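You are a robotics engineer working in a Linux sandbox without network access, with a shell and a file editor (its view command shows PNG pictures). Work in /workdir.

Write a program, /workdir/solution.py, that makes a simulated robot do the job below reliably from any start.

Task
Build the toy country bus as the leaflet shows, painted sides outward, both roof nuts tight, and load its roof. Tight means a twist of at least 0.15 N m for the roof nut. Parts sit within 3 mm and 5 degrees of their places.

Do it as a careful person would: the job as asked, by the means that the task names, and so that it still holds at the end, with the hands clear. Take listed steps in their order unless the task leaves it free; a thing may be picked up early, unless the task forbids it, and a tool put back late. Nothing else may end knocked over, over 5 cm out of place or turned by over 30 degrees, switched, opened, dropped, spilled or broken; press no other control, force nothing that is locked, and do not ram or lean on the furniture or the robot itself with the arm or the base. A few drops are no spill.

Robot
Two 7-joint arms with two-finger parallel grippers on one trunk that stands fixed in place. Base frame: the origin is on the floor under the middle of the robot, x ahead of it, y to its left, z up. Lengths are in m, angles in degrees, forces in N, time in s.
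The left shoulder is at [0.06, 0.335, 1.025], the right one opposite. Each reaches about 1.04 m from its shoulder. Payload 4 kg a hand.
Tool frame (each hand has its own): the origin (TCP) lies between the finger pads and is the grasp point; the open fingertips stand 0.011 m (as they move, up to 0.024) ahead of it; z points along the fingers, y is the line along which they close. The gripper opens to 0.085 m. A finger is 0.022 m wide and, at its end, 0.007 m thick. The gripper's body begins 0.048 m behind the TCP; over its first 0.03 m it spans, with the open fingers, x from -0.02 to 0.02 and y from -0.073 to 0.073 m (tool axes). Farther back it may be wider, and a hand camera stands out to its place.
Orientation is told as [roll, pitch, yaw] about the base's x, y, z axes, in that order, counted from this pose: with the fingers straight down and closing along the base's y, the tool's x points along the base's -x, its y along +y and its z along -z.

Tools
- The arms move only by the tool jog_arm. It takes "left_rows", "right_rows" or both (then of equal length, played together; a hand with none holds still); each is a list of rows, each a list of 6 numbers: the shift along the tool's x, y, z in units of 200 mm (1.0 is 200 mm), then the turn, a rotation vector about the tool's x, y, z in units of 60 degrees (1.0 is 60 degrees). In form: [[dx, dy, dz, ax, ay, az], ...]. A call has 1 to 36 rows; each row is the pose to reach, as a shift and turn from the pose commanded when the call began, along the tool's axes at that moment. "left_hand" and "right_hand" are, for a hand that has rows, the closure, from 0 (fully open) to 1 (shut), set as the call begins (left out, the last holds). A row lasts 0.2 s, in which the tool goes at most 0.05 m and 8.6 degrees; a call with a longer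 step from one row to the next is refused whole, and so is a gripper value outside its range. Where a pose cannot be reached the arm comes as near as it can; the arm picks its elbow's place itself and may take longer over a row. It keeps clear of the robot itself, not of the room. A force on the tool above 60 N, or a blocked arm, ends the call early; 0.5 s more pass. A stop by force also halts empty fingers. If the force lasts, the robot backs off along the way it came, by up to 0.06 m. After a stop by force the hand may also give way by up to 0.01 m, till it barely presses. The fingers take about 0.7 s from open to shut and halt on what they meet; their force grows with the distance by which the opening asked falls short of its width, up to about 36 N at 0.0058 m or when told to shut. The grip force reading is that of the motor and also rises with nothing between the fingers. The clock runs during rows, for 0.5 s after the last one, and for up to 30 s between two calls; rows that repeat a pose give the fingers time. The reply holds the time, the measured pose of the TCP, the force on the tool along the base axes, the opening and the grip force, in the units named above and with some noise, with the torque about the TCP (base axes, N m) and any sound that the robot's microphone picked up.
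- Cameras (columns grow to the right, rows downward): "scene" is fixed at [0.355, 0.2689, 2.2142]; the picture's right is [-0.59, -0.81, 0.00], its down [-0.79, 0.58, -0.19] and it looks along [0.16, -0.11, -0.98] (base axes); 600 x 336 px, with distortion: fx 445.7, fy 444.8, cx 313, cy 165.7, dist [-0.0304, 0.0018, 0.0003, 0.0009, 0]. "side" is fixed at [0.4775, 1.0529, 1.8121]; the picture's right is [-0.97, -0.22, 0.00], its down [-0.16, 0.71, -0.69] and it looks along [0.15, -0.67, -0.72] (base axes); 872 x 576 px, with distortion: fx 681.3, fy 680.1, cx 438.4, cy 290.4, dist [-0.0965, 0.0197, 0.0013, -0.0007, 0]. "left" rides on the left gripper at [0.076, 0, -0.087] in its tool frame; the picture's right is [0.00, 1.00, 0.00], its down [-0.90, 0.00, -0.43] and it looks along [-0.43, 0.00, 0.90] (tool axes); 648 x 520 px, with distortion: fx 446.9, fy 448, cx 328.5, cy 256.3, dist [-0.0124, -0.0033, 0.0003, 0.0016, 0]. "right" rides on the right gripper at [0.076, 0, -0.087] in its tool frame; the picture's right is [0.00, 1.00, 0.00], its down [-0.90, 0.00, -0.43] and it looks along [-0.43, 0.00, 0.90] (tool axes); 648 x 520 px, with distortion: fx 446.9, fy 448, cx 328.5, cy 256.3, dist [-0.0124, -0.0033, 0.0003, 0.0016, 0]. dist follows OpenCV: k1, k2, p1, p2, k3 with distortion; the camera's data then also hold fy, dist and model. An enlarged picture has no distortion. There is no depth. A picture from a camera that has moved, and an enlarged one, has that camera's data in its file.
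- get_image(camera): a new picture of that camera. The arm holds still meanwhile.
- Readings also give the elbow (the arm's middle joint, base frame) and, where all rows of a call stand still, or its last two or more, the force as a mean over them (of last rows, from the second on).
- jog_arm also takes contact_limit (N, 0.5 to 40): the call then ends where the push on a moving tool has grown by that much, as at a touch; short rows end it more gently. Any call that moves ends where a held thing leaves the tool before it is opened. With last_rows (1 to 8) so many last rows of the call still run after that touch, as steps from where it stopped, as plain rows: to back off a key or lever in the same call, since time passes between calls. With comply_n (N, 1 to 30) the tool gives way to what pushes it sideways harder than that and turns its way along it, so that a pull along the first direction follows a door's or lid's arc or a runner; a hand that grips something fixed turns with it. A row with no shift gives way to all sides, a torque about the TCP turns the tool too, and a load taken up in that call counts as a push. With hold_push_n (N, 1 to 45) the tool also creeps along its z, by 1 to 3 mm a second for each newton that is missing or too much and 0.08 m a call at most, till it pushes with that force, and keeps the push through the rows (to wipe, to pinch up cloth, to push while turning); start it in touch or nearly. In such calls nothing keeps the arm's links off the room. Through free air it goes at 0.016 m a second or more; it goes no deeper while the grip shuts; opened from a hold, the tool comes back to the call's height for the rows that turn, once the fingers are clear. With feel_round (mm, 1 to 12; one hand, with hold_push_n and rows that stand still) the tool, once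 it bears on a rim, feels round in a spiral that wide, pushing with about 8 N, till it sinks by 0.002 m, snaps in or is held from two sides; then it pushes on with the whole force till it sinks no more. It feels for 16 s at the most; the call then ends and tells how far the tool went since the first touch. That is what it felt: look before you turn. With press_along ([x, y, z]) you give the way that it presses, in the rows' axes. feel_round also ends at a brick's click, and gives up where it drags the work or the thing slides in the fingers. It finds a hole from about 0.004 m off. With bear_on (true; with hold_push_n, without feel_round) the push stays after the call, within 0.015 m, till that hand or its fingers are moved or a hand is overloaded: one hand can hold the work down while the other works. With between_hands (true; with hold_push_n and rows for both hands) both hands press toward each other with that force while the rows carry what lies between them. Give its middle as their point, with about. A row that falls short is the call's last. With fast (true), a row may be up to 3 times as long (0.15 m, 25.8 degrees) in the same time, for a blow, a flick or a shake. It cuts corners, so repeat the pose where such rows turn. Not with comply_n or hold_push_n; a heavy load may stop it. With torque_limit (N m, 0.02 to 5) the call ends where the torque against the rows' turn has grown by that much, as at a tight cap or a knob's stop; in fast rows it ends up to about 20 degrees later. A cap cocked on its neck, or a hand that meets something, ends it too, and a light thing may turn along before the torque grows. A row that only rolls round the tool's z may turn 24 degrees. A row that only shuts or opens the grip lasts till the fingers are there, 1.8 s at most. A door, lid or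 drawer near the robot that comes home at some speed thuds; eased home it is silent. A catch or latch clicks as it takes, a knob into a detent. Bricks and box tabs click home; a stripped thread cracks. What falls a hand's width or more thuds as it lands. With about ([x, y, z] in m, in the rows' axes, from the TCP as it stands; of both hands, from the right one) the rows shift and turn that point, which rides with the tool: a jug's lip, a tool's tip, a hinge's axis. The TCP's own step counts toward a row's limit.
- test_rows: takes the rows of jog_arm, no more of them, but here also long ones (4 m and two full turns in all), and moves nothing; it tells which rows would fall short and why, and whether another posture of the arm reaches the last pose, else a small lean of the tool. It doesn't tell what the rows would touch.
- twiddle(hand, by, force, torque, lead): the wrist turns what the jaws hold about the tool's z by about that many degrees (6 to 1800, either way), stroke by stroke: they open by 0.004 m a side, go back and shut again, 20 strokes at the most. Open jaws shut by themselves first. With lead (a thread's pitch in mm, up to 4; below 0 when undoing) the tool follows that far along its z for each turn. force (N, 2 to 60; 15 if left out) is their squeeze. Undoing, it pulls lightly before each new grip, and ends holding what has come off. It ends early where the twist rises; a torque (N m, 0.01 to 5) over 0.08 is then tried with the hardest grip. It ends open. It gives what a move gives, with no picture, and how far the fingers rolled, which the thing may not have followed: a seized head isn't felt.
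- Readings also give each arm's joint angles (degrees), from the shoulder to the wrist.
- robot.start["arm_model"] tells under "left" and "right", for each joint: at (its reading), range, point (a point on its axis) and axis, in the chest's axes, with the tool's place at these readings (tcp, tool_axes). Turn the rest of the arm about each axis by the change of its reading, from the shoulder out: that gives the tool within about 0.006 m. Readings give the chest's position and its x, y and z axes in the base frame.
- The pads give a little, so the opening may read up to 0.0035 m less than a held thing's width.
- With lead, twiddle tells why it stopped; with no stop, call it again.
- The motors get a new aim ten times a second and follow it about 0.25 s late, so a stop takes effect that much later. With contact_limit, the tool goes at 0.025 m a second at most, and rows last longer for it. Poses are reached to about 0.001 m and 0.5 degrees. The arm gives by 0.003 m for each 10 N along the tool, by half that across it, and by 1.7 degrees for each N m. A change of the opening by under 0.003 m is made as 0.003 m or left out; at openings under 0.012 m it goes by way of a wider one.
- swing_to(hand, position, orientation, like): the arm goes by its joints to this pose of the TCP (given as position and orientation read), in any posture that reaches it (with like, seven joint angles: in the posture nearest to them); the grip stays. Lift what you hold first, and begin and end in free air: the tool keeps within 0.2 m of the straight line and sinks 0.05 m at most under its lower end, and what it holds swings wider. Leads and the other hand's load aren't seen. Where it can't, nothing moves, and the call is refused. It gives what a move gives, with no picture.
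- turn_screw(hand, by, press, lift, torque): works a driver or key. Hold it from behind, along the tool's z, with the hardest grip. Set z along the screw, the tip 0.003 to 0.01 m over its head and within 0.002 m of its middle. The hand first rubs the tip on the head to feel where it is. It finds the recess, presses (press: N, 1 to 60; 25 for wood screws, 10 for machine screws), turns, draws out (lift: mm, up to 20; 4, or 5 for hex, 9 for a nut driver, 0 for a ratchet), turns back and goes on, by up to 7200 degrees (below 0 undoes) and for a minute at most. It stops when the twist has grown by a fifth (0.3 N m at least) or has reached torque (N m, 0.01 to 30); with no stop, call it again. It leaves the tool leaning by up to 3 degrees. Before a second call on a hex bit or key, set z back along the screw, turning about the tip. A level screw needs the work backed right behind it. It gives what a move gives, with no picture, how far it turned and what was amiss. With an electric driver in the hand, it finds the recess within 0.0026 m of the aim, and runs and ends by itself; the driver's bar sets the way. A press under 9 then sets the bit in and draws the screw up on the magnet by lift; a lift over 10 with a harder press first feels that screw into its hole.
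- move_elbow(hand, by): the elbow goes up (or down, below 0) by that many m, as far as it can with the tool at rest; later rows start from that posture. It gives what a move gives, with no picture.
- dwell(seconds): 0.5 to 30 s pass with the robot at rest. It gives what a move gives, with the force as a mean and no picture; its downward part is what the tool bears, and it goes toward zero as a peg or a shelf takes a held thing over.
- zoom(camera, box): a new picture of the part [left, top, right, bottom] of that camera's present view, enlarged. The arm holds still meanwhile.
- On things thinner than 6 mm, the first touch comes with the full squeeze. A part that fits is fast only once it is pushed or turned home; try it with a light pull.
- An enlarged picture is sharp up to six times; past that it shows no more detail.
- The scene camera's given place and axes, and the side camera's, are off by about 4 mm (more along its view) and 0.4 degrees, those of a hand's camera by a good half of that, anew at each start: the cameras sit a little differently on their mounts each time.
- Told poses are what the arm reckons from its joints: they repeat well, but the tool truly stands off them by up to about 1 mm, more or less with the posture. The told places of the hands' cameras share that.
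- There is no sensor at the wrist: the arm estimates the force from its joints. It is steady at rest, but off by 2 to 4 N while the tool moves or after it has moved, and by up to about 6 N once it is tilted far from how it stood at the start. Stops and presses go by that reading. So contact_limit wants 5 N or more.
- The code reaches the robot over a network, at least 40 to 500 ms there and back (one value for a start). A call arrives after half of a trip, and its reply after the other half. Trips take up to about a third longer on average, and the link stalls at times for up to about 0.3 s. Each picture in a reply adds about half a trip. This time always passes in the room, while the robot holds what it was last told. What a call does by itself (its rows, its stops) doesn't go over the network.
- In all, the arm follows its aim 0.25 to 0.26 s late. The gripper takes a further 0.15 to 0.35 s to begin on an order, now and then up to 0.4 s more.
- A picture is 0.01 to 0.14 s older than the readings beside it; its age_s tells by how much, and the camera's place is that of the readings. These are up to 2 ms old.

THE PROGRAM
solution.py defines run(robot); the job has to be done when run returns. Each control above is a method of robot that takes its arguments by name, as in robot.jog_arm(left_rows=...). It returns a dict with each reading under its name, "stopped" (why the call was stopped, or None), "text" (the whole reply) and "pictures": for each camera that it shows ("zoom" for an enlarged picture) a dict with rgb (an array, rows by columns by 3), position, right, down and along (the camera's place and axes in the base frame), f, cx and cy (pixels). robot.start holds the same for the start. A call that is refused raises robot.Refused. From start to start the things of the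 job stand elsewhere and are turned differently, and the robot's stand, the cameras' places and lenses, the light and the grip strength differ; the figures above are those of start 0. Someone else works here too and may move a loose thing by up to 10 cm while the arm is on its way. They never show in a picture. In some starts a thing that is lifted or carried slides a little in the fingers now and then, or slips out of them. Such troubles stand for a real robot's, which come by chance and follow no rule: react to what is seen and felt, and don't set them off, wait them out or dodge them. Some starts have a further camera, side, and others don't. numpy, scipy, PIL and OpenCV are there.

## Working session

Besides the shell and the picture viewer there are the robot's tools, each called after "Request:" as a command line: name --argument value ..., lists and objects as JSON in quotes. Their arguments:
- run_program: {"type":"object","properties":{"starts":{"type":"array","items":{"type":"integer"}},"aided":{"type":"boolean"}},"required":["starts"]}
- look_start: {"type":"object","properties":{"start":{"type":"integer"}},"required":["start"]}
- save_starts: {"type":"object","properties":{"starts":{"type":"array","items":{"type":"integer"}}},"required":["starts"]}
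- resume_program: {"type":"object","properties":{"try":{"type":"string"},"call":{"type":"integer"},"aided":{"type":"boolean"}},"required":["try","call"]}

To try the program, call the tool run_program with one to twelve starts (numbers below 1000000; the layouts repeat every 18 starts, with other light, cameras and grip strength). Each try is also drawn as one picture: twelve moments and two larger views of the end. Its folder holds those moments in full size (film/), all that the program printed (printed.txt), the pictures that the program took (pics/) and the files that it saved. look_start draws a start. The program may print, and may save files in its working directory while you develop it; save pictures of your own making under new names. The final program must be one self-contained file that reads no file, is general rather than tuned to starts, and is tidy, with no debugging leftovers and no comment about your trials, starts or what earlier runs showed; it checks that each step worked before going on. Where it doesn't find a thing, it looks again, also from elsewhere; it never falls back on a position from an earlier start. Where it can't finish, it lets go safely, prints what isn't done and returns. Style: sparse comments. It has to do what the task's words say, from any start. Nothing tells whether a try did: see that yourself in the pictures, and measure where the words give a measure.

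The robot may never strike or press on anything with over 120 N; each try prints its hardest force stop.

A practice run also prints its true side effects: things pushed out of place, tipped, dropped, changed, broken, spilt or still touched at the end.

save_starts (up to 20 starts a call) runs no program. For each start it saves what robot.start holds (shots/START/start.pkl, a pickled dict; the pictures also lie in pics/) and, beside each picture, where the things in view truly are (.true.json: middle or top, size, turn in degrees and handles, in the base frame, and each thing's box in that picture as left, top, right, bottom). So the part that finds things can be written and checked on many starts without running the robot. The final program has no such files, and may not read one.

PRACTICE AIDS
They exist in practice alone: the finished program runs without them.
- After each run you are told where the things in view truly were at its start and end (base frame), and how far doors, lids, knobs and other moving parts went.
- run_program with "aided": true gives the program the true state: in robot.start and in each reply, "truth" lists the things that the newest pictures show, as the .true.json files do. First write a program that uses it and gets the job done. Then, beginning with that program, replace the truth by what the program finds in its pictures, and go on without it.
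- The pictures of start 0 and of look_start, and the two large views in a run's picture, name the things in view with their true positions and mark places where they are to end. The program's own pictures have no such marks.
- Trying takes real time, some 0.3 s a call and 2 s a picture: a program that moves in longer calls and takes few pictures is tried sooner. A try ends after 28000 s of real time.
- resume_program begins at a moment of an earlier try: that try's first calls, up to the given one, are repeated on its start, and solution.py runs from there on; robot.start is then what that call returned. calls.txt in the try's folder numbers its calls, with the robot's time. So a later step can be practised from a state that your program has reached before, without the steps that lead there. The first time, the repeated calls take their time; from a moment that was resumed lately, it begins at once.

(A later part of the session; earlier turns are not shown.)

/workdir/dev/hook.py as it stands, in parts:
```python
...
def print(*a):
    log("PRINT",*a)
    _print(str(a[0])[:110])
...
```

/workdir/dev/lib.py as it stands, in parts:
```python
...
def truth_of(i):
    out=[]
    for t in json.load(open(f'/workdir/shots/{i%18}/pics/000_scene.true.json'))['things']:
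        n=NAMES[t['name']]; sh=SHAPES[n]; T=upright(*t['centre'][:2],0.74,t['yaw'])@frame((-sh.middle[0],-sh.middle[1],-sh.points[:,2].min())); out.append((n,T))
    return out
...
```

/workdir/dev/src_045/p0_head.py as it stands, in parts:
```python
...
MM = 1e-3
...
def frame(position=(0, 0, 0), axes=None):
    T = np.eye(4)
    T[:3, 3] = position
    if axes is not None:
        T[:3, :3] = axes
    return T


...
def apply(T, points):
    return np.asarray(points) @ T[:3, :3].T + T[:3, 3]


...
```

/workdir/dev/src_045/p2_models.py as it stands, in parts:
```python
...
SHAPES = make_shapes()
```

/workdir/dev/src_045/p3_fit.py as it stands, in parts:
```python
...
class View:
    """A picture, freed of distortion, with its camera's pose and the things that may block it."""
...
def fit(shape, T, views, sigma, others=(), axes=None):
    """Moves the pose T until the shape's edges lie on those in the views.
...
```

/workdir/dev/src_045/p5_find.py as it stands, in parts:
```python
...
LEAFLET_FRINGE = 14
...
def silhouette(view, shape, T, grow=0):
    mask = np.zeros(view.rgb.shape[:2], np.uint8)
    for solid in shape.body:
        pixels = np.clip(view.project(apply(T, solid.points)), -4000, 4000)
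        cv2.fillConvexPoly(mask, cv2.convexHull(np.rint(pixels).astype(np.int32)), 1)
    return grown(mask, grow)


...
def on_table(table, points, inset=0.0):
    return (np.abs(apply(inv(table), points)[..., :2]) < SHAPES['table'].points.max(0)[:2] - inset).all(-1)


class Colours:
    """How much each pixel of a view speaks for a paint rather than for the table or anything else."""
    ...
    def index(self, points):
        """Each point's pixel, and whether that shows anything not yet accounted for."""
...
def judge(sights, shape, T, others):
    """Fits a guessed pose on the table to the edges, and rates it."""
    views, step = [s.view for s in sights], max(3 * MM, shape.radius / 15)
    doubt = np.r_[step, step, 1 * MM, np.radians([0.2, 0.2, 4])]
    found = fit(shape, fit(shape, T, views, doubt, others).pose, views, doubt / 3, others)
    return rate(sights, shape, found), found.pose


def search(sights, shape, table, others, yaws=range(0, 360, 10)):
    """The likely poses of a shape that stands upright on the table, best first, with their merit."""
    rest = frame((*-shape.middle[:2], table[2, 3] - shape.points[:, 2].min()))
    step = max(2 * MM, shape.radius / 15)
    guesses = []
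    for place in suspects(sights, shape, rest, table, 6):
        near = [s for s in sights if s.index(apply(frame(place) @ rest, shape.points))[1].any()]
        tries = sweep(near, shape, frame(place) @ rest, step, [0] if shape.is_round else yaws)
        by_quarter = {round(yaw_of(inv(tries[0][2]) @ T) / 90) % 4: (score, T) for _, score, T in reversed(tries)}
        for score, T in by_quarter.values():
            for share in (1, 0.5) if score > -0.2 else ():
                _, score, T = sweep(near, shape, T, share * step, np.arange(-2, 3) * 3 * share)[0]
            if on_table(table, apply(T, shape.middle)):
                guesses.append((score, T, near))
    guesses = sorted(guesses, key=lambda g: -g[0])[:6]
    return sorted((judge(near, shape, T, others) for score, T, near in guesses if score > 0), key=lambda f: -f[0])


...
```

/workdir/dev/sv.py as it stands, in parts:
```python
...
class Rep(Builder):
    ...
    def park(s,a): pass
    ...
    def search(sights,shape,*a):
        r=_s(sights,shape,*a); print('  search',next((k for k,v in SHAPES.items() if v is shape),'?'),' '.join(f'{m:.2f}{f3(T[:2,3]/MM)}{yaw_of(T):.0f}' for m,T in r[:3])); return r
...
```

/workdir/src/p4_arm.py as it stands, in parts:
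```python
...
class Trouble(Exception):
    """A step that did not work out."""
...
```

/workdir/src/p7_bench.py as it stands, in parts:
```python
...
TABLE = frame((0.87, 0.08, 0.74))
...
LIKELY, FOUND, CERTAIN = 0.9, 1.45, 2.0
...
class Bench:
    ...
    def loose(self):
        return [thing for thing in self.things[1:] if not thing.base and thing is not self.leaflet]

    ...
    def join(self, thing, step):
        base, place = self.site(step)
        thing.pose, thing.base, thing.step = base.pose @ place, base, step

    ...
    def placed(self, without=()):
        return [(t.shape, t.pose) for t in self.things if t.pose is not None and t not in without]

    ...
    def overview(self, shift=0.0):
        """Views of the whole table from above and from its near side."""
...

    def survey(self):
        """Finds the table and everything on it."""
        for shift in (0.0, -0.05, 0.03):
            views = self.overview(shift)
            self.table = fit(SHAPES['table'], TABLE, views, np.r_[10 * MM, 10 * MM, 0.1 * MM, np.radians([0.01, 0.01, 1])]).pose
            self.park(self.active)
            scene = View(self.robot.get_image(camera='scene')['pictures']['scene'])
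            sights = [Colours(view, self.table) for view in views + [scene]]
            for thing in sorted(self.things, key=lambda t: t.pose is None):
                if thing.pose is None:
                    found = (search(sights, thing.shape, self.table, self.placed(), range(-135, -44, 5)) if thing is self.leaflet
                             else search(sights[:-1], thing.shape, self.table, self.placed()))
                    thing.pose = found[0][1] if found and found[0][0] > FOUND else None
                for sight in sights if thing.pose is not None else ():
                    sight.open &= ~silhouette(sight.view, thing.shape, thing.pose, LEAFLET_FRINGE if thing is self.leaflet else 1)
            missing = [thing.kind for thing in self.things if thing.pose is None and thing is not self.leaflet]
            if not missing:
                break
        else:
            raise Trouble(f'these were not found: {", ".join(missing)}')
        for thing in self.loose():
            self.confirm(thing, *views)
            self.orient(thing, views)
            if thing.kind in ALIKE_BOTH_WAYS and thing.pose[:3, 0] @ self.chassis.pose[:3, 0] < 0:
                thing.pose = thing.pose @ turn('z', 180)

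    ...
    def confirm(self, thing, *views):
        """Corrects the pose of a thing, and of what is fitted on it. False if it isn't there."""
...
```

```bash
cd /workdir; export OMP_NUM_THREADS=1 OPENBLAS_NUM_THREADS=1; cp -r src dev/src_048; python - <<'EOF'
import re
p='src/p5_find.py'; s=open(p).read()
s=s.replace('''def search(sights, shape, table, others, yaws=range(0, 360, 10)):
    """The likely poses of a shape that stands upright on the table, best first, with their merit."""''','''def search(sights, shape, table, others, yaws=range(0, 360, 10), slides=(0,)):
    """The likely poses of a shape that stands upright on the table, best first, with their merit."""''')
s=s.replace('''            if on_table(table, apply(T, shape.middle)):
                guesses.append((score, T, near))
    guesses = sorted(guesses, key=lambda g: -g[0])[:6]
    return sorted((judge(near, shape, T, others) for score, T, near in guesses if score > 0), key=lambda f: -f[0])
''','''            if score > 0 and on_table(table, apply(T, shape.middle), shape.radius / 4):
                guesses.append((score, T, near))
    guesses = sorted(guesses, key=lambda g: -g[0])[:6]
    found = (judge(near, shape, T @ frame((slide * MM, 0, 0)), others) for _, T, near in guesses for slide in slides)
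    return sorted(found, key=lambda f: -f[0])
''')
open(p,'w').write(s)
p='src/p7_bench.py'; s=open(p).read()
a=s.index("    def survey(self):"); b=s.index("        for thing in self.loose():\n            self.confirm(thing, *views)")
s=s[:a]+'''    def take_stock(self, views, scene):
        """Searches for what is still missing. The leaflet's pictures look like parts, so no find is kept without it."""
        sights = [Colours(view, self.table) for view in views + [scene]]
        for thing in self.things if self.leaflet.pose is None else ():
            thing.pose = None
        for thing in sorted(self.things, key=lambda t: t.pose is None):
            if thing.pose is None:
                if thing is self.leaflet:
                    found = search(sights, thing.shape, self.table, self.placed(), range(-135, -44, 5), range(-100, 101, 50))
                else:
                    found = search(sights[:-1], thing.shape, self.table, self.placed())
                thing.pose = found[0][1] if found and found[0][0] > FOUND else None
            for sight in sights if thing.pose is not None else ():
                sight.open &= ~silhouette(sight.view, thing.shape, thing.pose, LEAFLET_FRINGE if thing is self.leaflet else 1)

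    def survey(self):
        """Finds the table and everything on it."""
        for shift in (0.0, -0.05, 0.03):
            views = self.overview(shift)
            self.table = fit(SHAPES['table'], TABLE, views, np.r_[10 * MM, 10 * MM, 0.1 * MM, np.radians([0.01, 0.01, 1])]).pose
            self.park(self.active)
            self.take_stock(views, View(self.robot.get_image(camera='scene')['pictures']['scene']))
            if all(thing.pose is not None for thing in self.things):
                break
        missing = [thing.kind for thing in self.things if thing.pose is None and thing is not self.leaflet]
        if missing:
            raise Trouble(f'these were not found: {", ".join(missing)}')
'''+s[b:]
open(p,'w').write(s)
EOF
diff -r dev/src_048 src; cd dev; (python sv.py 045_start534 045_start539 > /tmp/a.txt 2>&1 &); python sv.py 048_start540 045_start536 > /tmp/b.txt 2>&1; sleep 8; cat /tmp/b.txt /tmp/a.txt | cut -c1-110
```

```text
diff -r dev/src_048/p5_find.py src/p5_find.py
234c234
< def search(sights, shape, table, others, yaws=range(0, 360, 10)):
---
> def search(sights, shape, table, others, yaws=range(0, 360, 10), slides=(0,)):
246c246
<             if on_table(table, apply(T, shape.middle)):
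---
>             if score > 0 and on_table(table, apply(T, shape.middle), shape.radius / 4):
249c249,250
<     return sorted((judge(near, shape, T, others) for score, T, near in guesses if score > 0), key=lambda f: -f[0])
---
>     found = (judge(near, shape, T @ frame((slide * MM, 0, 0)), others) for _, T, near in guesses for slide in slides)
>     return sorted(found, key=lambda f: -f[0])
diff -r dev/src_048/p7_bench.py src/p7_bench.py
165a166,180
>     def take_stock(self, views, scene):
>         """Searches for what is still missing. The leaflet's pictures look like parts, so no find is kept without it."""
>         sights = [Colours(view, self.table) for view in views + [scene]]
>         for thing in self.things if self.leaflet.pose is None else ():
>             thing.pose = None
>         for thing in sorted(self.things, key=lambda t: t.pose is None):
>             if thing.pose is None:
>                 if thing is self.leaflet:
>                     found = search(sights, thing.shape, self.table, self.placed(), range(-135, -44, 5), range(-100, 101, 50))
>                 else:
>                     found = search(sights[:-1], thing.shape, self.table, self.placed())
>                 thing.pose = found[0][1] if found and found[0][0] > FOUND else None
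>             for sight in sights if thing.pose is not None else ():
>                 sight.open &= ~silhouette(sight.view, thing.shape, thing.pose, LEAFLET_FRINGE if thing is self.leaflet else 1)
> 
172,182c187,188
<             scene = View(self.robot.get_image(camera='scene')['pictures']['scene'])
<             sights = [Colours(view, self.table) for view in views + [scene]]
<             for thing in sorted(self.things, key=lambda t: t.pose is None):
<                 if thing.pose is None:
<                     found = (search(sights, thing.shape, self.table, self.placed(), range(-135, -44, 5)) if thing is self.leaflet
<                              else search(sights[:-1], thing.shape, self.table, self.placed()))
<                     thing.pose = found[0][1] if found and found[0][0] > FOUND else None
<                 for sight in sights if thing.pose is not None else ():
<                     sight.open &= ~silhouette(sight.view, thing.shape, thing.pose, LEAFLET_FRINGE if thing is self.leaflet else 1)
<             missing = [thing.kind for thing in self.things if thing.pose is None and thing is not self.leaflet]
<             if not missing:
---
>             self.take_stock(views, View(self.robot.get_image(camera='scene')['pictures']['scene']))
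>             if all(thing.pose is not None for thing in self.things):
184c190,191
<         else:
---
>         missing = [thing.kind for thing in self.things if thing.pose is None and thing is not self.leaflet]
>         if missing:
  search chassis 2.23(777.4 73.6)-92 2.23(777.5 73.3)-92 2.21(777.8 74.1)-92
  search roof 2.26(771.4 416.9)-99 2.20(771.7 416.0)-99 1.92(771.5 417.6)81
  search leaflet 1.75(962.2 146.2)-104 1.36(979.8 206.3)-104 1.32(992.2 252.8)-104
  search tailboard 1.92(592.3 386.0)-94 1.92(592.3 386.0)-94 1.90(592.1 386.4)-94
  search windscreen 1.88(597.4 463.4)-77 1.88(597.4 463.3)-77 1.86(597.5 463.4)103
  search bonnet 2.15(645.5 225.1)-118 2.15(645.5 225.1)-118 2.14(645.5 225.1)62
  search green seat 2.25(626.8 -77.2)-87 2.25(626.8 -77.1)-87 2.25(626.8 -77.2)-87
  search orange seat 2.14(586.0 -228.2)-84 2.13(586.3 -228.4)-84 1.53(586.3 -230.6)93
  search purple seat 2.12(614.3 -152.9)-116 2.12(614.3 -153.0)-116 2.12(614.3 -153.0)-116
  search teal seat 2.19(580.5 -296.7)-73 2.19(580.5 -296.7)-73 2.16(580.8 -296.7)-74
  search board 2.03(577.7 141.1)-91 2.02(577.9 141.4)-91 1.89(613.9 69.8)-89
  search board 1.89(613.9 69.8)-89 1.89(613.9 69.8)-89
  search crest 2.17(586.0 320.1)-56 2.15(584.8 319.3)-56 2.01(584.9 319.5)124
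  search ladder 1.91(568.5 -370.8)-86 1.90(568.6 -370.9)-85 1.88(568.6 -370.8)94
  search grille 1.88(588.6 509.9)-86 1.85(588.4 509.8)-86 1.12(588.4 510.2)94
  search sack 1.86(696.7 -144.0)99 1.85(696.6 -144.0)-81 1.85(696.7 -144.0)99
  search oranges 2.25(671.3 -235.9)80 2.25(671.3 -235.9)80 2.25(671.3 -235.9)80
  search suitcase 2.11(665.5 -310.1)98 2.11(665.5 -310.1)-82 2.11(665.5 -310.1)-82
  search nut 2.18(779.0 -396.9)-3 2.18(779.0 -396.9)-3 2.18(779.0 -396.9)-3
  search nut 2.13(866.7 -249.6)-7 2.13(866.7 -249.6)-7 2.13(866.7 -249.6)-7
  search wheel 1.98(776.6 -257.5)-6 1.98(776.7 -257.5)-6 1.98(776.7 -257.5)-6
  search churn 1.82(858.0 -157.5)-10 1.82(858.1 -157.5)-6 0.96(546.0 456.2)-4
(871.0 80.7 740.0) 0.05996131598363834
  search chassis 2.13(752.3 75.9)-88 2.11(751.7 75.8)-88 2.10(753.0 75.7)-88
  search roof 2.19(766.8 425.7)-91 2.18(766.8 425.4)-91 1.87(766.7 426.0)89
  search leaflet 1.77(857.6 -45.5)-92 1.77(857.6 -45.5)-92 1.77(857.7 -45.4)-92
  search tailboard 1.90(629.7 367.7)-75 1.87(629.7 368.1)-75 1.87(629.7 368.1)-75
  search windscreen 1.98(621.5 460.2)-76 1.98(621.5 460.3)-76 1.96(621.5 460.3)104
  search bonnet 1.94(567.4 222.0)95 1.94(567.6 222.1)95 1.91(567.4 222.0)-85
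  search green seat 2.24(622.3 -100.1)-78 2.24(622.3 -100.1)-78 2.24(622.3 -100.1)-78
  search orange seat 2.16(599.7 -225.0)-84 2.14(599.8 -225.1)-84 1.32(600.5 -230.8)87
  search purple seat 2.09(612.8 -164.1)-76 2.03(612.5 -164.3)-76 1.61(613.3 -163.7)104
  search teal seat 2.15(587.1 -293.6)-118 2.15(587.0 -293.6)-118 1.92(582.6 -291.3)-119
  search board 2.01(629.2 80.0)-82 1.96(582.3 38.8)-93 1.78(626.4 103.9)-82
  search board 1.96(582.3 38.8)-93 1.96(582.3 38.8)-93 1.39(582.2 38.5)87
  search crest 2.22(622.2 289.9)-91 2.21(622.2 289.9)-91 1.75(607.2 289.9)-91
  search ladder 2.09(621.6 -397.5)-108 2.09(621.6 -397.5)-108 2.07(621.6 -397.5)72
  search grille 1.94(591.8 543.2)-115 1.91(591.8 543.1)-115 1.05(591.8 543.4)65
  search sack 1.96(711.8 -158.3)84 1.96(711.8 -158.3)84 1.95(711.8 -158.4)-96
  search oranges 2.25(698.2 -245.7)68 2.25(698.2 -245.7)68 2.25(698.2 -245.7)68
  search suitcase 2.19(688.9 -358.3)72 2.19(688.9 -358.3)72 2.17(688.9 -358.3)-108
  search nut 2.20(789.6 -304.9)-3 2.19(756.4 -359.8)3 2.19(789.6 -304.9)-0
  search nut 2.19(756.4 -359.8)3 2.19(756.4 -359.8)8 2.18(756.4 -359.8)8
  search wheel 1.93(764.7 -244.5)3 1.92(764.7 -244.5)-9 1.46(748.5 -73.4)-9
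  search churn 1.83(768.8 -125.8)-5 1.82(768.8 -125.8)-5 0.81(546.4 -303.2)-3
(869.3 79.4 740.0) -0.16079086753703473
  search chassis 2.22(744.5 73.2)-89 2.21(744.5 72.9)-89 2.19(744.7 71.9)-89
  search roof 2.20(762.4 454.5)-87 2.13(762.1 454.6)-87 1.89(762.3 455.2)93
  search leaflet 1.63(897.8 -7.3)-95 1.61(897.7 -7.1)-95 1.60(896.0 -14.3)-95
  search tailboard 1.89(625.3 359.8)-107 1.86(624.9 359.8)-107 1.86(624.9 359.8)-107
  search windscreen 2.10(588.6 413.1)-85 2.09(588.6 413.1)-85 2.04(588.6 413.0)95
  search bonnet 1.96(592.0 235.0)107 1.96(592.0 234.9)107 1.96(592.0 235.0)-73
  search green seat 2.20(592.2 -81.3)-118 2.19(592.2 -81.3)-118 2.18(592.6 -79.9)-117
  search orange seat 2.12(603.0 -228.7)-90 2.11(603.0 -228.7)-90 1.54(603.0 -228.3)90
  search purple seat 2.02(608.1 -158.2)-106 1.97(608.1 -158.2)-106 1.72(608.1 -157.6)75
  search teal seat 2.18(593.0 -296.4)-64 2.16(592.8 -296.6)-64 1.76(593.2 -296.1)116
  search board 2.21(576.5 83.5)-78 2.21(637.2 60.3)-96 2.21(576.3 83.7)-78
  search board 2.20(637.2 60.5)-96 1.99(638.9 77.6)-96 1.78(633.2 21.5)-96
  search crest 2.23(588.3 305.4)-88 2.23(587.8 305.3)-88 2.00(588.3 305.4)91
  search ladder 1.91(583.6 -379.4)-84 1.89(583.3 -379.4)-84 1.89(583.6 -379.4)96
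  search grille 1.84(592.0 487.3)-67 1.83(592.5 487.5)-67
  search sack 1.75(695.7 -143.0)-78 1.75(694.7 -138.7)102 1.75(694.7 -138.7)103
  search oranges 2.21(705.5 -226.5)65 2.18(705.8 -224.9)64 2.18(705.8 -225.0)63
  search suitcase 2.18(690.3 -357.7)99 2.18(690.3 -357.7)99 2.18(690.3 -357.7)-81
  search nut 2.19(786.2 -355.3)3 2.19(786.2 -355.3)3 2.11(844.5 -277.3)4
  search nut 2.11(844.5 -277.3)4 2.11(844.5 -277.3)4 2.11(844.5 -277.3)4
  search wheel 1.96(781.3 -266.1)1 1.96(781.3 -266.1)1 1.95(781.4 -266.1)9
  search churn 1.89(771.7 -152.6)-11 1.88(771.6 -152.4)1 0.98(561.0 221.6)-3
(871.3 79.6 740.0) 0.11243859126442203
  search chassis 2.17(728.4 80.0)-90 2.16(728.0 80.7)-91 2.14(728.5 79.9)-91
  search roof 2.16(740.4 403.8)-90 2.12(740.6 403.3)-90 1.82(740.4 404.5)90
  search leaflet 1.77(942.5 132.4)-82 1.76(942.9 133.4)-83 1.76(942.9 133.4)-83
  search tailboard 1.89(604.7 363.0)-89 1.89(605.0 363.1)-89 1.39(604.9 363.1)91
  search windscreen 1.98(613.9 448.0)-104 1.98(613.9 448.0)-104 1.98(613.9 448.0)-104
  search bonnet 2.02(578.6 204.6)108 2.02(578.5 204.7)108 2.01(578.6 204.6)-72
  search green seat 2.22(596.0 -94.4)-95 2.21(595.8 -94.4)-96 2.21(595.8 -94.4)-96
  search orange seat 2.12(630.0 -230.8)-109 2.12(630.0 -230.8)-109 2.10(630.0 -230.9)-109
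  search purple seat 2.10(592.9 -164.8)-90 2.07(592.9 -164.9)-91 1.87(592.5 -164.3)90
  search teal seat 2.20(622.9 -294.9)-91 2.20(622.8 -294.9)-91 1.93(622.7 -295.1)89
  search board 2.02(565.9 60.4)-90 1.98(619.1 31.9)-97 1.98(619.1 31.9)-97
  search board 2.09(620.0 31.8)-97 1.78(624.6 78.7)-97 1.69(614.8 -7.6)-97
  search crest 2.22(614.2 288.4)-98 2.21(614.2 288.4)-98 1.84(621.8 287.4)-98
  search ladder 1.93(582.5 -391.6)-71 1.92(581.7 -391.9)-70 1.91(582.5 -391.6)109
  search grille 2.00(599.0 543.2)-104 2.00(599.0 543.2)-104 1.23(598.9 543.4)76
  search sack 1.82(721.9 -132.7)97 1.82(721.9 -132.7)97 1.81(721.9 -132.7)-83
  search oranges 2.25(720.8 -221.3)85 2.25(720.8 -221.3)85 2.24(720.8 -221.3)85
  search suitcase 2.12(698.5 -304.0)-58 2.12(698.5 -304.0)-58 2.12(698.5 -304.0)122
  search nut 2.11(831.0 -369.9)8 2.10(831.1 -369.9)8 2.03(863.8 -249.7)3
  search nut 2.03(863.8 -249.7)3 2.02(863.8 -249.7)3 2.02(863.8 -249.7)3
  search wheel 2.00(807.9 -169.3)-2 1.99(807.9 -169.3)4 1.19(722.4 -58.9)-9
  search churn 1.97(844.8 -60.1)8 1.97(844.8 -60.0)-7 1.97(844.8 -60.0)-6
(871.9 80.8 740.0) 0.04767846036004262
```

```bash
cd /workdir/dev; export OMP_NUM_THREADS=1 OPENBLAS_NUM_THREADS=1; python - <<'EOF'
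from d1 import *
# margins of the parts to the table's edge in all layouts, against the inset
worst=[]
for i in range(18):
    for n,T in truth_of(i):
        m=apply(inv(TABLE)@T,SHAPES[n].middle)
        worst.append((min(0.35-abs(m[0]),0.55-abs(m[1]))/MM-SHAPES[n].radius/4/MM,n,i))
print(sorted(worst)[:8]); print(SHAPES['leaflet'].radius,SHAPES['leaflet'].middle)
EOF
cat ../src/p8_job.py
```

```text
[(np.float64(6.416040938807608), 'board', 13), (np.float64(7.416040938807612), 'board', 11), (np.float64(11.416040938807612), 'board', 1), (np.float64(15.416040938807619), 'board', 6), (np.float64(18.41604093880762), 'board', 15), (np.float64(21.416040938807512), 'board', 17), (np.float64(22.416040938807512), 'board', 9), (np.float64(22.416040938807512), 'board', 10)]
0.26511506935668516 [0.    0.095 0.131]


# ---------------------------------------------------------------- building the bus

PEG, STUD = 9 * MM, 16 * MM
TOUCH, PATIENCE, AWKWARD = 6, 12, -2.5
BERTH, SIDELONG = (-0.255, -0.11, 0), (-0.12, 0, 0.17)
HANDLES = {'bonnet': 0.5, 'windscreen': 1.0, 'orange seat': 0.0, 'purple seat': 0.2}
DROPS = {'board': 11 * MM}
SEARCH = [(0, 0, 0), (0, 0, 0), (1.5, 0, 0), (-1.5, 0, 0), (0, 1.5, 0), (0, -1.5, 0),
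          (3, 0, 0), (-3, 0, 0), (0, 0, 1.5), (0, 0, -1.5)]
TORQUE, PROOF, PITCH = 0.3, 0.23, 1 * MM


def variants(shape, T, half=False):
    """The poses that come to the same as T."""
    spins = range(0, 180 if half else 360, 30) if shape.is_round and abs(T[2, 2]) > 0.995 else [0]
    return [T @ turn('z', angle) for angle in spins]


class Builder(Bench):
    def __init__(self, robot):
        super().__init__(robot)
        self.focus, self.attempt = self.chassis, None

    # ------------------------------------------------------------ taking and standing down

    def plan(self, thing, goals, start=None, **limits):
        """The best way to carry a thing, from its own place or another, to one of the goals.

        What lies too far off for a square grasp is taken with the pads tipped against it."""
        after = self.relief([thing])
        remote = start is None and all(arm.ease(tool_pose(thing.middle, 180)) < 0 for arm in self.arms)
        start = thing.pose if start is None else start
        before = Relief(self.placed([thing]) + [(thing.shape, start)], self.table)
        starts = [(T, 0.0) for T in variants(thing.shape, start, half=True)]
        best = functools.partial(best_plan, self.arms, thing.shape, starts, goals, before, after, thing.failures)
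        return best(**limits) or (best(leans=(0,), cant=True) if remote else None)

    def failure(self, text):
        """A trouble that may lie with the latest grasp."""
        self.focus.failures.append(self.attempt)
        return Trouble(text)

    def take(self, thing, plan):
        """Looks at the thing from close by and grasps it."""
        arm, twirl = plan.arm, inv(thing.pose) @ plan.start
        self.focus, self.attempt = thing, (arm, plan.start @ plan.grasp)
        if arm.bend < 0:
            self.park(arm)
            arm.unwind()
        for back in (35 * MM, 90 * MM):
            look = plan.start @ plan.grasp @ frame((0, 0, -back))
            look = raised(look, max(0, self.headroom(arm, self.relief(), look, plan.opening)))
            self.travel(arm, arm.within(look), plan.opening)
            if seen := self.confirm(thing.base or thing, arm.look()):
                break
        if not seen or thing.shape.offset(thing.pose @ twirl, plan.start) > 7 * MM:
            raise Trouble(f'the {thing.kind} is not where it was')
        thing.pose = thing.pose @ twirl
        goal = thing.pose @ plan.grasp
        self.travel(arm, raised(goal, max(8 * MM, self.headroom(arm, self.relief(), goal, grade=4))))
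        if arm.glide(goal, step=10 * MM, contact_limit=TOUCH) and arm.tool[2, 3] > goal[2, 3] + 3 * MM:
            raise self.failure(f'the fingers did not get down to the {thing.kind}')
        arm.span = plan.width
        if arm.jaws(0) > plan.width + 2 * MM or not arm.grips():
            arm.jaws(plan.opening)
            raise self.failure(f'the fingers missed the {thing.kind}')
        arm.held, slip = thing, untwist(inv(arm.tool) @ goal) * (1, 0, 1, 0, 1, 0)
        arm.grip = arm.first_grip = twist(slip) @ inv(plan.grasp)

    def let_go(self, arm, play=5 * MM):
        arm.held.pose, arm.held = arm.tool @ arm.grip, None
        arm.jaws(min(WIDE, arm.span + play))

    def set_down(self, arm, goal):
        """Lays the held part on the table and sees that it stays as laid."""
        thing = arm.held
        self.travel(arm, raised(goal @ inv(arm.grip), 15 * MM))
        for _ in range(3):
            self.confirm_held(arm, arm.look())
            if gap(thing.pose, goal)[1] < 3:
                break
            self.travel(arm, raised(goal @ inv(arm.grip), 15 * MM))
        self.move(arm, raised(goal @ inv(arm.grip), 6 * MM))
        arm.glide(raised(goal @ inv(arm.grip), -6 * MM), step=3 * MM, contact_limit=TOUCH)
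        self.let_go(arm, 10 * MM)
        thing.pose = thing.shape.laid(thing.pose, self.level)
        self.move(arm, arm.within(arm.tool @ frame((0, 0, -35 * MM))), step=15 * MM)
        if not self.confirm(thing, arm.look()):
            raise self.failure(f'the {thing.kind} did not stay as it was laid')

    def spots(self, thing, rests, banned=(), elbow_room=45 * MM):
        """Free places on the table, the handiest first: for each, the thing's poses there with their costs."""
        shape, relief = thing.shape, Relief(self.placed([thing]) + list(banned), self.table)
        grid = table_grid(self.table, 12 * MM)[:28].reshape(-1, 3)
        stances = [(turn('z', yaw_of(self.chassis.pose) + angle) @ rest, 0 if shape.is_round else abs(angle) / 90)
                   for rest in rests for angle in (0, -30, 30, -60, 60, -90, 90, -120, 120, -150, 150, 180)]
        gaps = []
        for T, _ in stances:
            points = grid[:, None] + apply(T, shape.cloud[::4])
            gaps.append(relief.clearance(points) * on_table(self.table, points, 15 * MM).all(1))
        far = np.min([np.linalg.norm((grid - arm.shoulder)[:, :2], axis=1) for arm in self.arms], axis=0)
        brink = np.abs(apply(inv(self.table), grid)[:, :2]) - SHAPES['table'].points.max(0)[:2]
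        edge = np.maximum(brink + (elbow_room, 100 * MM), 0) @ (1, 0.5)
        score = (np.minimum(gaps[0], elbow_room) - 0.5 * np.maximum(far - 0.63, 0) - edge
                 - 0.04 * np.linalg.norm(grid - thing.pose[:3, 3], axis=1)) - (gaps[0] < 15 * MM)
        while score.max() > -0.2:
            k = score.argmax()
            yield [(frame(grid[k]) @ T, cost) for (T, cost), left in zip(stances, gaps) if left[k] >= 15 * MM]
            score[np.linalg.norm(grid - grid[k], axis=1) < elbow_room + 5 * MM] = -1

    def leading_to(self, thing, stances, goals, **limits):
        """Those of the stances from which one carry reaches a goal, each with the cost of that."""
        plans = ((T, self.plan(thing, goals, T, **limits)) for T, _ in stances)
        return [(T, 2 - plan.merit / 2) for T, plan in plans if plan]

    def stages(self, thing, banned, choose):
        """The sets of poses by way of which a thing comes to stand in a free place, the last set first."""
        for turnings, elbow_room in ((0, 45 * MM), (3, 80 * MM)):
            rests = thing.shape.rests if turnings else thing.shape.rests[:1]
            for stances in itertools.islice(self.spots(thing, rests, banned, elbow_room), 12):
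                stages = [self.plan(thing, stances) and choose([stance for stance in stances if stance[0][2, 2] > 0.99])]
                while stages[-1]:
                    if self.plan(thing, stages[-1]):
                        return stages
                    stances = [stance for stance in stances if not any(stance[0] is T for T, _ in stages[-1])]
                    stages.append(len(stages) <= turnings and self.leading_to(thing, stances, stages[-1]))

    def carry(self, thing, stages):
        fallen = not thing.stands
        for goals in reversed(stages):
            plan = self.plan(thing, goals)
            if not plan:
                raise Trouble(f'no grasp serves to turn the {thing.kind}')
            self.take(thing, plan)
            self.set_down(plan.arm, plan.goal)
        if fallen and thing.shape.mark:
            self.reorient(thing, self.look_across(thing))
            if not thing.stands:
                raise Trouble(f'the {thing.kind} stands on its head')

    def shove(self, thing, distance=55 * MM):
        """Pushes a part toward the open with the shut fingers."""
        points, others, everything = apply(thing.pose, thing.shape.cloud), self.relief([thing]), self.relief()
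        middle = np.r_[thing.middle[:2], max(points[:, 2].min(), self.level) + fingertip(0) + 4 * MM]
        pushes = []
        for arm, angle, roll in itertools.product(self.arms, range(0, 360, 15), range(0, 360, 90)):
            way, side, _ = turn('z', angle)[:3, :3].T
            rear = ((points - middle) @ way)[np.abs((points - middle) @ side) < 12 * MM].min() - 9 * MM
            places = middle + np.outer(rear + np.linspace(-10 * MM, distance, 8), way)
            start, end = (tool_pose(place, angle + roll) for place in places[[0, -1]])
            if (min(arm.ease(start), arm.ease(end)) > 0 and on_table(self.table, points + distance * way, 20 * MM).all()
                    and hand_lift(everything, 0, start[:3, :3], places[:1], 1)[0] < 0
                    and hand_lift(others, 0, start[:3, :3], places, 1).max() < 0):
                jam = sum(max(others.lift(points + share * distance * way, 0), 0) for share in (0.5, 1))
                pushes.append((others.clearance(points + distance * way) - jam, arm, start, end))
        if pushes:
            _, arm, start, end = max(pushes, key=lambda push: push[0])
            self.focus = thing
            arm.jaws(0)
            self.travel(arm, raised(start, np.ptp(points[:, 2]) + 10 * MM))
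            if not arm.glide(start, step=10 * MM, contact_limit=TOUCH):
                arm.glide(end, step=10 * MM, contact_limit=TOUCH)
                arm.glide(frame(unit((start - end)[:3, 3]) * 10 * MM) @ arm.tool, contact_limit=TOUCH)
            self.move(arm, raised(arm.tool, 120 * MM))

    def restand(self, thing, banned=(), choose=list):
        """Stands a loose thing upright in a free place, turning it over step by step if it has fallen.

        Where the hand has no room for that, a neighbour is moved away first, or else the thing is pushed free."""
        neighbours = self.neighbours(thing, 50 * MM)
        while not (stages := self.stages(thing, banned, choose)):
            if not neighbours:
                self.shove(thing)
                raise Trouble(f'the hand had no room to grasp the {thing.kind}')
            other = neighbours.pop(0)
            if stages := self.stages(other, [*banned, (other.shape, other.pose)], list):
                self.carry(other, stages)
        self.carry(thing, stages)

    def put_aside(self, arm):
        """Lays down what the hand holds, where that is easiest with the grip as it is."""
        thing, relief = arm.held, self.relief()
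        self.confirm_held(arm, arm.look())

        def effort(goal):
            tool = goal @ inv(arm.grip)
            return max(hand_lift(relief, arm.span + 10 * MM, tool[:3, :3], tool[None, :3, 3], 1)[0], 0) + max(10 * MM - arm.ease(tool), 0)

        spots = itertools.islice(self.spots(thing, [thing.shape.rest_like(thing.pose)]), 12)
        self.set_down(arm, min((T for stances in spots for T, _ in stances), key=effort))

    # ------------------------------------------------------------ fitting parts

    def line_up(self, arm, base, place, height):
        """Brings the held part to that height over its place, going by the pictures."""
        thing = arm.held
        for _ in range(4):
            view = arm.look()
            if not self.confirm_held(arm, view):
                raise Trouble(f'the {thing.kind} is not seen in the fingers')
            if thing is not self.roof and not self.confirm(base, view):
                raise Trouble('the bus is not seen under the hand')
            goal = base.pose @ place
            above, beside = thing.shape.misfit(thing.pose, goal)
            if above < height + 4 * MM and beside < 0.7 * MM:
                return
            if above > height + 4 * MM or beside > 3 * MM:
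                self.move(arm, raised(goal, max(height, (thing.pose - goal)[2, 3])) @ inv(arm.grip))
            if blocked := arm.glide(raised(goal, height) @ inv(arm.grip), step=10 * MM, contact_limit=TOUCH):
                self.move(arm, raised(arm.tool, 6 * MM))
            elif above < height + 4 * MM and beside < 2 * MM:
                return
            arm.settle()
        if blocked and thing.kind == 'board' and above > height + 10 * MM:
            raise self.failure('the board catches on its way down')

    def hover(self, arm, goal, height):
        """Carries the held part over the goal, or a little aside where something tall is close."""
        relief = self.relief()
        poses = [goal @ frame((x * MM, 0, 0)) @ inv(arm.grip) for x in (0, 8, -8)]
        heights = [max(height, self.headroom(arm, relief, T, grade=3)) for T in poses]
        k = np.argmin(np.add(heights, (0, 30 * MM, 30 * MM)))
        self.travel(arm, arm.within(raised(poses[k], heights[k])))

    def insert(self, arm, base, place, drop):
        """Lowers the held part onto its pegs, trying round about them if it misses."""
        thing = arm.held
        height = max((STUD if thing is self.roof else PEG) + 3 * MM, drop + MM)
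        floor = (base.pose @ place @ inv(arm.grip))[2, 3] + drop
        self.hover(arm, base.pose @ place, height + 7 * MM)
        closing = yaw_of(inv(arm.grip) @ turn('z', 90))
        for along, across, swivel in SEARCH:
            shift = apply(turn('z', closing), (across * MM, along * MM, 0))
            aim = place @ upright(*shift, np.degrees(swivel * MM / thing.shape.radius))
            self.line_up(arm, base, aim, height)
            if self.slide_home(arm, base.pose @ aim, floor) if drop else self.lower_home(arm, base, aim):
                return
            self.move(arm, raised(arm.tool, max(height - (thing.pose - base.pose @ place)[2, 3], 4 * MM)))
        raise self.failure(f'the {thing.kind} did not go onto its pegs')

    def lower_home(self, arm, base, place):
        """The pegs need no push, and a push on an overhang would tip the bus."""
        low, unslid = (raised(base.pose @ place, MM) @ inv(grip) for grip in (arm.grip, arm.first_grip))
        low[2, 3] = min(low[2, 3], unslid[2, 3] + MM)
        arm.glide(low, step=2 * MM, contact_limit=TOUCH)
        view = arm.look()
        seen = self.confirm_held(arm, view) and (arm.held is self.roof or self.confirm(base, view))
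        return seen and arm.held.shape.misfit(arm.held.pose, base.pose @ place)[0] < 4.5 * MM

    def slide_home(self, arm, goal, floor):
        """Where the fingers can't follow the part down, it slides onto its pegs between them."""
        low = goal @ inv(arm.grip)
        low[2, 3] = max(low[2, 3], floor)
        arm.glide(low, step=3 * MM, contact_limit=TOUCH)
        arm.jaws(arm.span + 2.5 * MM)
        top = apply(goal, arm.held.shape.points)[:, 2].max()
        over = raised(low, top + 3.5 * MM - apply(low, hand_cloud(12)[0])[:, 2].min())
        arm.glide(over)
        if arm.jaws(0) < arm.span - 5 * MM:
            arm.glide(raised(over, -9 * MM), step=3 * MM, contact_limit=15)
            arm.glide(over)
            arm.grip = inv(arm.tool) @ goal
            return True
        arm.jaws(arm.span + 2.5 * MM)
        arm.glide(raised(low, floor - low[2, 3]), step=3 * MM, contact_limit=TOUCH)
        arm.jaws(0)
        arm.held.pose = raised(goal, PEG - 2 * MM)
        arm.grip = arm.first_grip = inv(arm.tool) @ arm.held.pose
        return False

    def coax(self, thing, base, place):
        """Squares up a board that rides on a peg and lets it drop again; the seats leave no room to lift it out."""
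        hung = raised(base.pose @ place, DROPS['board'])
        plan = self.plan(thing, [(hung, 0)], hung)
        if not plan:
            raise Trouble('no hand reaches the board')
        arm, opening = plan.arm, plan.width + 20 * MM
        self.travel(arm, arm.within(raised(hung @ plan.grasp, 20 * MM)), opening)
        self.confirm(base, arm.look())
        for along, across, swivel in SEARCH:
            aim = place @ upright(along * MM, across * MM, 0, np.degrees(swivel * MM / thing.shape.radius))
            for T, width in ((place, 0), (aim, opening)):
                arm.glide(raised(base.pose @ T, PEG) @ plan.grasp, step=3 * MM, contact_limit=TOUCH)
                arm.jaws(width)
            self.move(arm, raised(arm.tool, 20 * MM))
            if self.see_home(thing, base, place, arm.look()):
                break
        self.check(arm, thing, base, place)

    def set_on_stud(self, arm, base, place):
        self.hover(arm, base.pose @ place, 18 * MM)
        self.line_up(arm, base, place, 11 * MM)
        arm.glide(raised(base.pose @ place, 2 * MM) @ inv(arm.grip), step=3 * MM, contact_limit=TOUCH)

    def screw_down(self, arm, base, place):
        """Turns the nut in the fingers until it is down and has twice withstood the twist.

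        A weak grip slips on the tight nut at the full torque, so the proof is made with less."""
        nut, arm.held, stops, rolled = arm.held, None, 0, 0
        for _ in range(9):
            angle, tight = arm.tighten(PROOF if stops or rolled / 360 * PITCH > THREAD else TORQUE, PITCH)
            stops, rolled = (stops + 1) * tight, rolled + angle
            view = arm.look()
            self.confirm(base, view)
            seat = base.pose @ place
            guess = raised(seat, np.clip(arm.tool[2, 3] - fingertip(arm.span) - seat[2, 3] - 3 * MM, 0, THREAD))
            T, quality, _ = fit(nut.shape, guess, [view], np.r_[0.4 * MM, 0.4 * MM, 3 * MM, np.radians([0.1, 0.1, 15])],
                                self.placed([nut]))
            nut.pose = T if quality > SURE else guess
            height = (nut.pose - seat)[2, 3]
            if stops >= 2 and (height < PLAY or rolled / 360 * PITCH > THREAD - 2 * MM):
                return
            if quality < SURE and not tight:
                break
            self.move(arm, tool_pose(seat[:3, 3] + (max(height, 0) + 3 * MM + fingertip(arm.span)) * UP, arm.attitude(arm.aim)[0]))
        raise Trouble('the nut did not come down tight')

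    def see_home(self, thing, base, place, view):
        thing.pose = base.pose @ place
        self.confirm(base, view)
        thing.pose, quality, _ = self.refit(thing.shape, base.pose @ place, [view], spread(0.8, 0.6), spread(4, 4), [thing])
        return (quality > (SURE if thing.shape.is_round else PLAIN)
                and max(thing.shape.misfit(thing.pose, base.pose @ place)) < PLAY)

    def check(self, arm, thing, base, place):
        """Draws the hand back and sees from above and from the side whether the part sits in its place."""
        thing.pose = base.pose @ place
        self.move(arm, raised(arm.tool, 30 * MM))
        if not (self.see_home(thing, base, place, arm.look())
                and self.see_home(thing, base, place, *self.look_at(thing.middle, [SIDELONG], [arm]))):
            raise self.failure(f'the {thing.kind} does not sit in its place')

    def fetch(self, thing, goal):
        """The plan that takes a part to its place, after standing it elsewhere if no grasp serves both ends."""
        limits = dict(leans=(0,)) if thing.kind == 'nut' else {}
        goals = [(raised(T, DROPS.get(thing.kind, 0)), 0) for T in variants(thing.shape, goal)]
        plan = (thing.pose[2, 2] > 0.995 if thing.shape.is_round else thing.stands) and self.plan(thing, goals, **limits)
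        if not plan or plan.merit < AWKWARD:
            self.restand(thing, choose=lambda stances: self.leading_to(thing, stances, goals, **limits))
            plan = self.plan(thing, goals, **limits)
        if not plan:
            raise Trouble(f'no grasp takes the {thing.kind} to its place')
        return plan

    def install(self, thing, step):
        (base, place), seated = self.site(step), self.sits(thing, step)
        if thing.kind == 'board' and thing.shape.offset(thing.pose, base.pose @ place) < PEG + 7 * MM:
            return self.coax(thing, base, place)
        if seated:
            thing.pose = raised(base.pose @ place, max((thing.pose - base.pose @ place)[2, 3], 0))
        plan = self.fetch(thing, base.pose @ place)
        arm, drop = plan.arm, DROPS.get(thing.kind, 0)
        place = inv(base.pose) @ raised(plan.goal, -drop)
        if thing is self.roof:
            self.travel(arm, arm.within(raised(plan.goal @ plan.grasp, 20 * MM)), WIDE)
            self.confirm(base, arm.look())
        self.take(thing, plan)
        if thing.kind == 'nut':
            if not seated:
                self.set_on_stud(arm, base, place)
            self.screw_down(arm, base, place)
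        else:
            self.insert(arm, base, place, drop)
            self.let_go(arm)
        self.check(arm, thing, base, place)

    # ------------------------------------------------------------ bringing the bus within reach

    def drag(self, goal):
        """Slides the bus to the goal by a part that is fitted on it, if one can be grasped."""
        bus, shift = self.family(self.chassis), goal @ inv(self.chassis.pose)
        before, after = self.relief(), self.relief(bus)
        plans = {t: best_plan(self.arms, t.shape, [(t.pose, HANDLES[t.kind])], [(shift @ t.pose, 0)], before, after)
                 for t in bus if t.kind in HANDLES}
        handle = max((t for t in plans if plans[t]), key=lambda t: plans[t].merit, default=None)
        if not handle:
            return
        arm, relative = plans[handle].arm, inv(self.chassis.pose) @ handle.pose
        self.take(handle, plans[handle])
        arm.held, tool = None, goal @ relative @ inv(arm.grip)
        arm.glide(raised(tool, arm.tool[2, 3] - tool[2, 3]), step=12 * MM)
        T = arm.tool @ arm.grip @ inv(relative)
        self.put(self.chassis, upright(*T[:2, 3], goal[2, 3], yaw_of(T)))
        arm.jaws(plans[handle].opening)
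        self.move(arm, raised(arm.tool, 45 * MM))
        if not self.confirm(self.chassis, arm.look()):
            raise Trouble('the bus did not follow the hand')

    def swept(self, goal):
        """The chassis's poses on its way to the goal."""
        T = self.chassis.pose
        return [upright(*(T + share * (goal - T))[:3, 3], yaw_of(T) + share * wrap(yaw_of(goal) - yaw_of(T)))
                for share in np.linspace(0, 1, 9)]

    def nudge(self):
        """Draws the bus as near to the shoulders as the loose things allow."""
        relief, T = self.relief(self.family(self.chassis)), self.chassis.pose
        outline = self.chassis.shape.cloud[::3]
        needed = min(38 * MM, relief.clearance(apply(T, outline)))

        def effort(U):
            places = apply(U, np.array([(-158, 0, 0), (SEAT_X['green'], 0, 0), (SEAT_X['teal'], 0, 0)]) * MM)
            reach = np.min([np.linalg.norm((places - arm.shoulder)[:, :2], axis=1) for arm in self.arms], axis=0)
            return np.maximum(reach - 0.68, 0).sum() + 0.1 * gap(T, U)[0] + abs(wrap(yaw_of(U) + 90)) * 0.5 * MM

        poses = [frame((-dx * MM, dy * MM, 0)) @ T @ turn('z', angle)
                 for dx in range(0, 130, 8) for dy in range(-20, 110, 10) for angle in range(-12, 13, 3)]
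        for goal in sorted(poses, key=effort):
            if effort(goal) > effort(T) - 25 * MM:
                return
            if (relief.clearance(apply(goal, outline)) >= needed
                    and min(relief.clearance(apply(U, outline)) for U in self.swept(goal)) > 8 * MM):
                return self.drag(goal)

    def berth_pose(self):
        """Where both hands reach the bus from straight above."""
        return upright(*apply(self.table, BERTH)[:2], self.chassis.pose[2, 3], yaw_of(self.table) - 90)

    def clear_lane(self, things, goal):
        """Stands aside those of the things that lie on the bus's way to the goal."""
        lane = [(self.chassis.shape, T) for T in self.swept(self.berth_pose()) + [self.chassis.pose]]
        relief = Relief([(self.chassis.shape, T) for T in self.swept(goal)], self.table)
        for thing in sorted(things, key=lambda t: t.pose[0, 3]):
            if relief.clearance(apply(thing.pose, thing.shape.cloud)) < 12 * MM:
                self.restand(thing, lane)

    def make_way(self, thing):
        """Brings the bus nearer, as far as the next part needs it, and keeps it free of loose things."""
        berth = self.berth_pose()
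        if thing.kind == 'green seat':
            self.clear_lane([t for t in self.loose() if t.kind == 'board'], berth)
        if thing.kind in ('grille', 'green seat'):
            self.nudge()
        if thing.kind in ('board', 'roof') and self.chassis.shape.offset(self.chassis.pose, berth) > 30 * MM:
            self.clear_lane(self.loose(), berth)
            self.drag(berth)
        self.clear_lane([t for t in self.loose() if t is not thing], self.chassis.pose)

    # ------------------------------------------------------------ the job

    def steps_left(self):
        return [k for k in range(len(STEPS)) if k not in [thing.step for thing in self.things]]

    def do_step(self, step):
        parts = [thing for thing in self.loose() if thing.kind == STEPS[step][0]]
        thing = self.focus = max(parts, key=lambda t: (self.sits(t, step), t is self.focus))
        if not self.sits(thing, step):
            self.make_way(thing)
        if thing.kind == 'nut' or not self.sits(thing, step):
            self.install(thing, step)
        self.join(thing, step)

    def empty_hands(self):
        for arm in (a for a in self.arms if a.held):
            arm.jaws(0)
            if arm.grips():
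                self.put_aside(arm)
            else:
                self.let_go(arm)

    def build(self):
        """Works through the steps. After any trouble, before the roof and at the end, it takes a new look at things."""
        self.survey()
        troubles, unsure = collections.Counter(), False
        while self.steps_left() or unsure:
            try:
                if unsure:
                    self.empty_hands()
                    self.review(self.focus if self.steps_left() else self.chassis)
                    unsure = False
                else:
                    self.do_step(self.steps_left()[0])
                    unsure = [STEPS[step][0] for step in self.steps_left()[:1]] in ([], ['roof'])
            except Trouble as trouble:
                print(f'Trouble: {trouble}.')
                unsure = True
            troubles[len(self.steps_left())] += unsure
            if max(troubles.values()) > PATIENCE:
                return

    def finish(self):
        """Lets go, draws the hands clear and tells what is left undone."""
        with contextlib.suppress(Trouble):
            self.empty_hands()
        for arm in self.arms:
            with contextlib.suppress(Trouble):
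                self.park(arm)
        left = [STEPS[step][0] for step in self.steps_left()]
        print(f'Not done. Still to be fitted: {", ".join(left)}.' if left else 'The bus is built and loaded.')


def run(robot):
    builder = Builder(robot)
    try:
        builder.build()
    except Exception as reason:
        print(f'Stopping: {reason}.')
    builder.finish()
```

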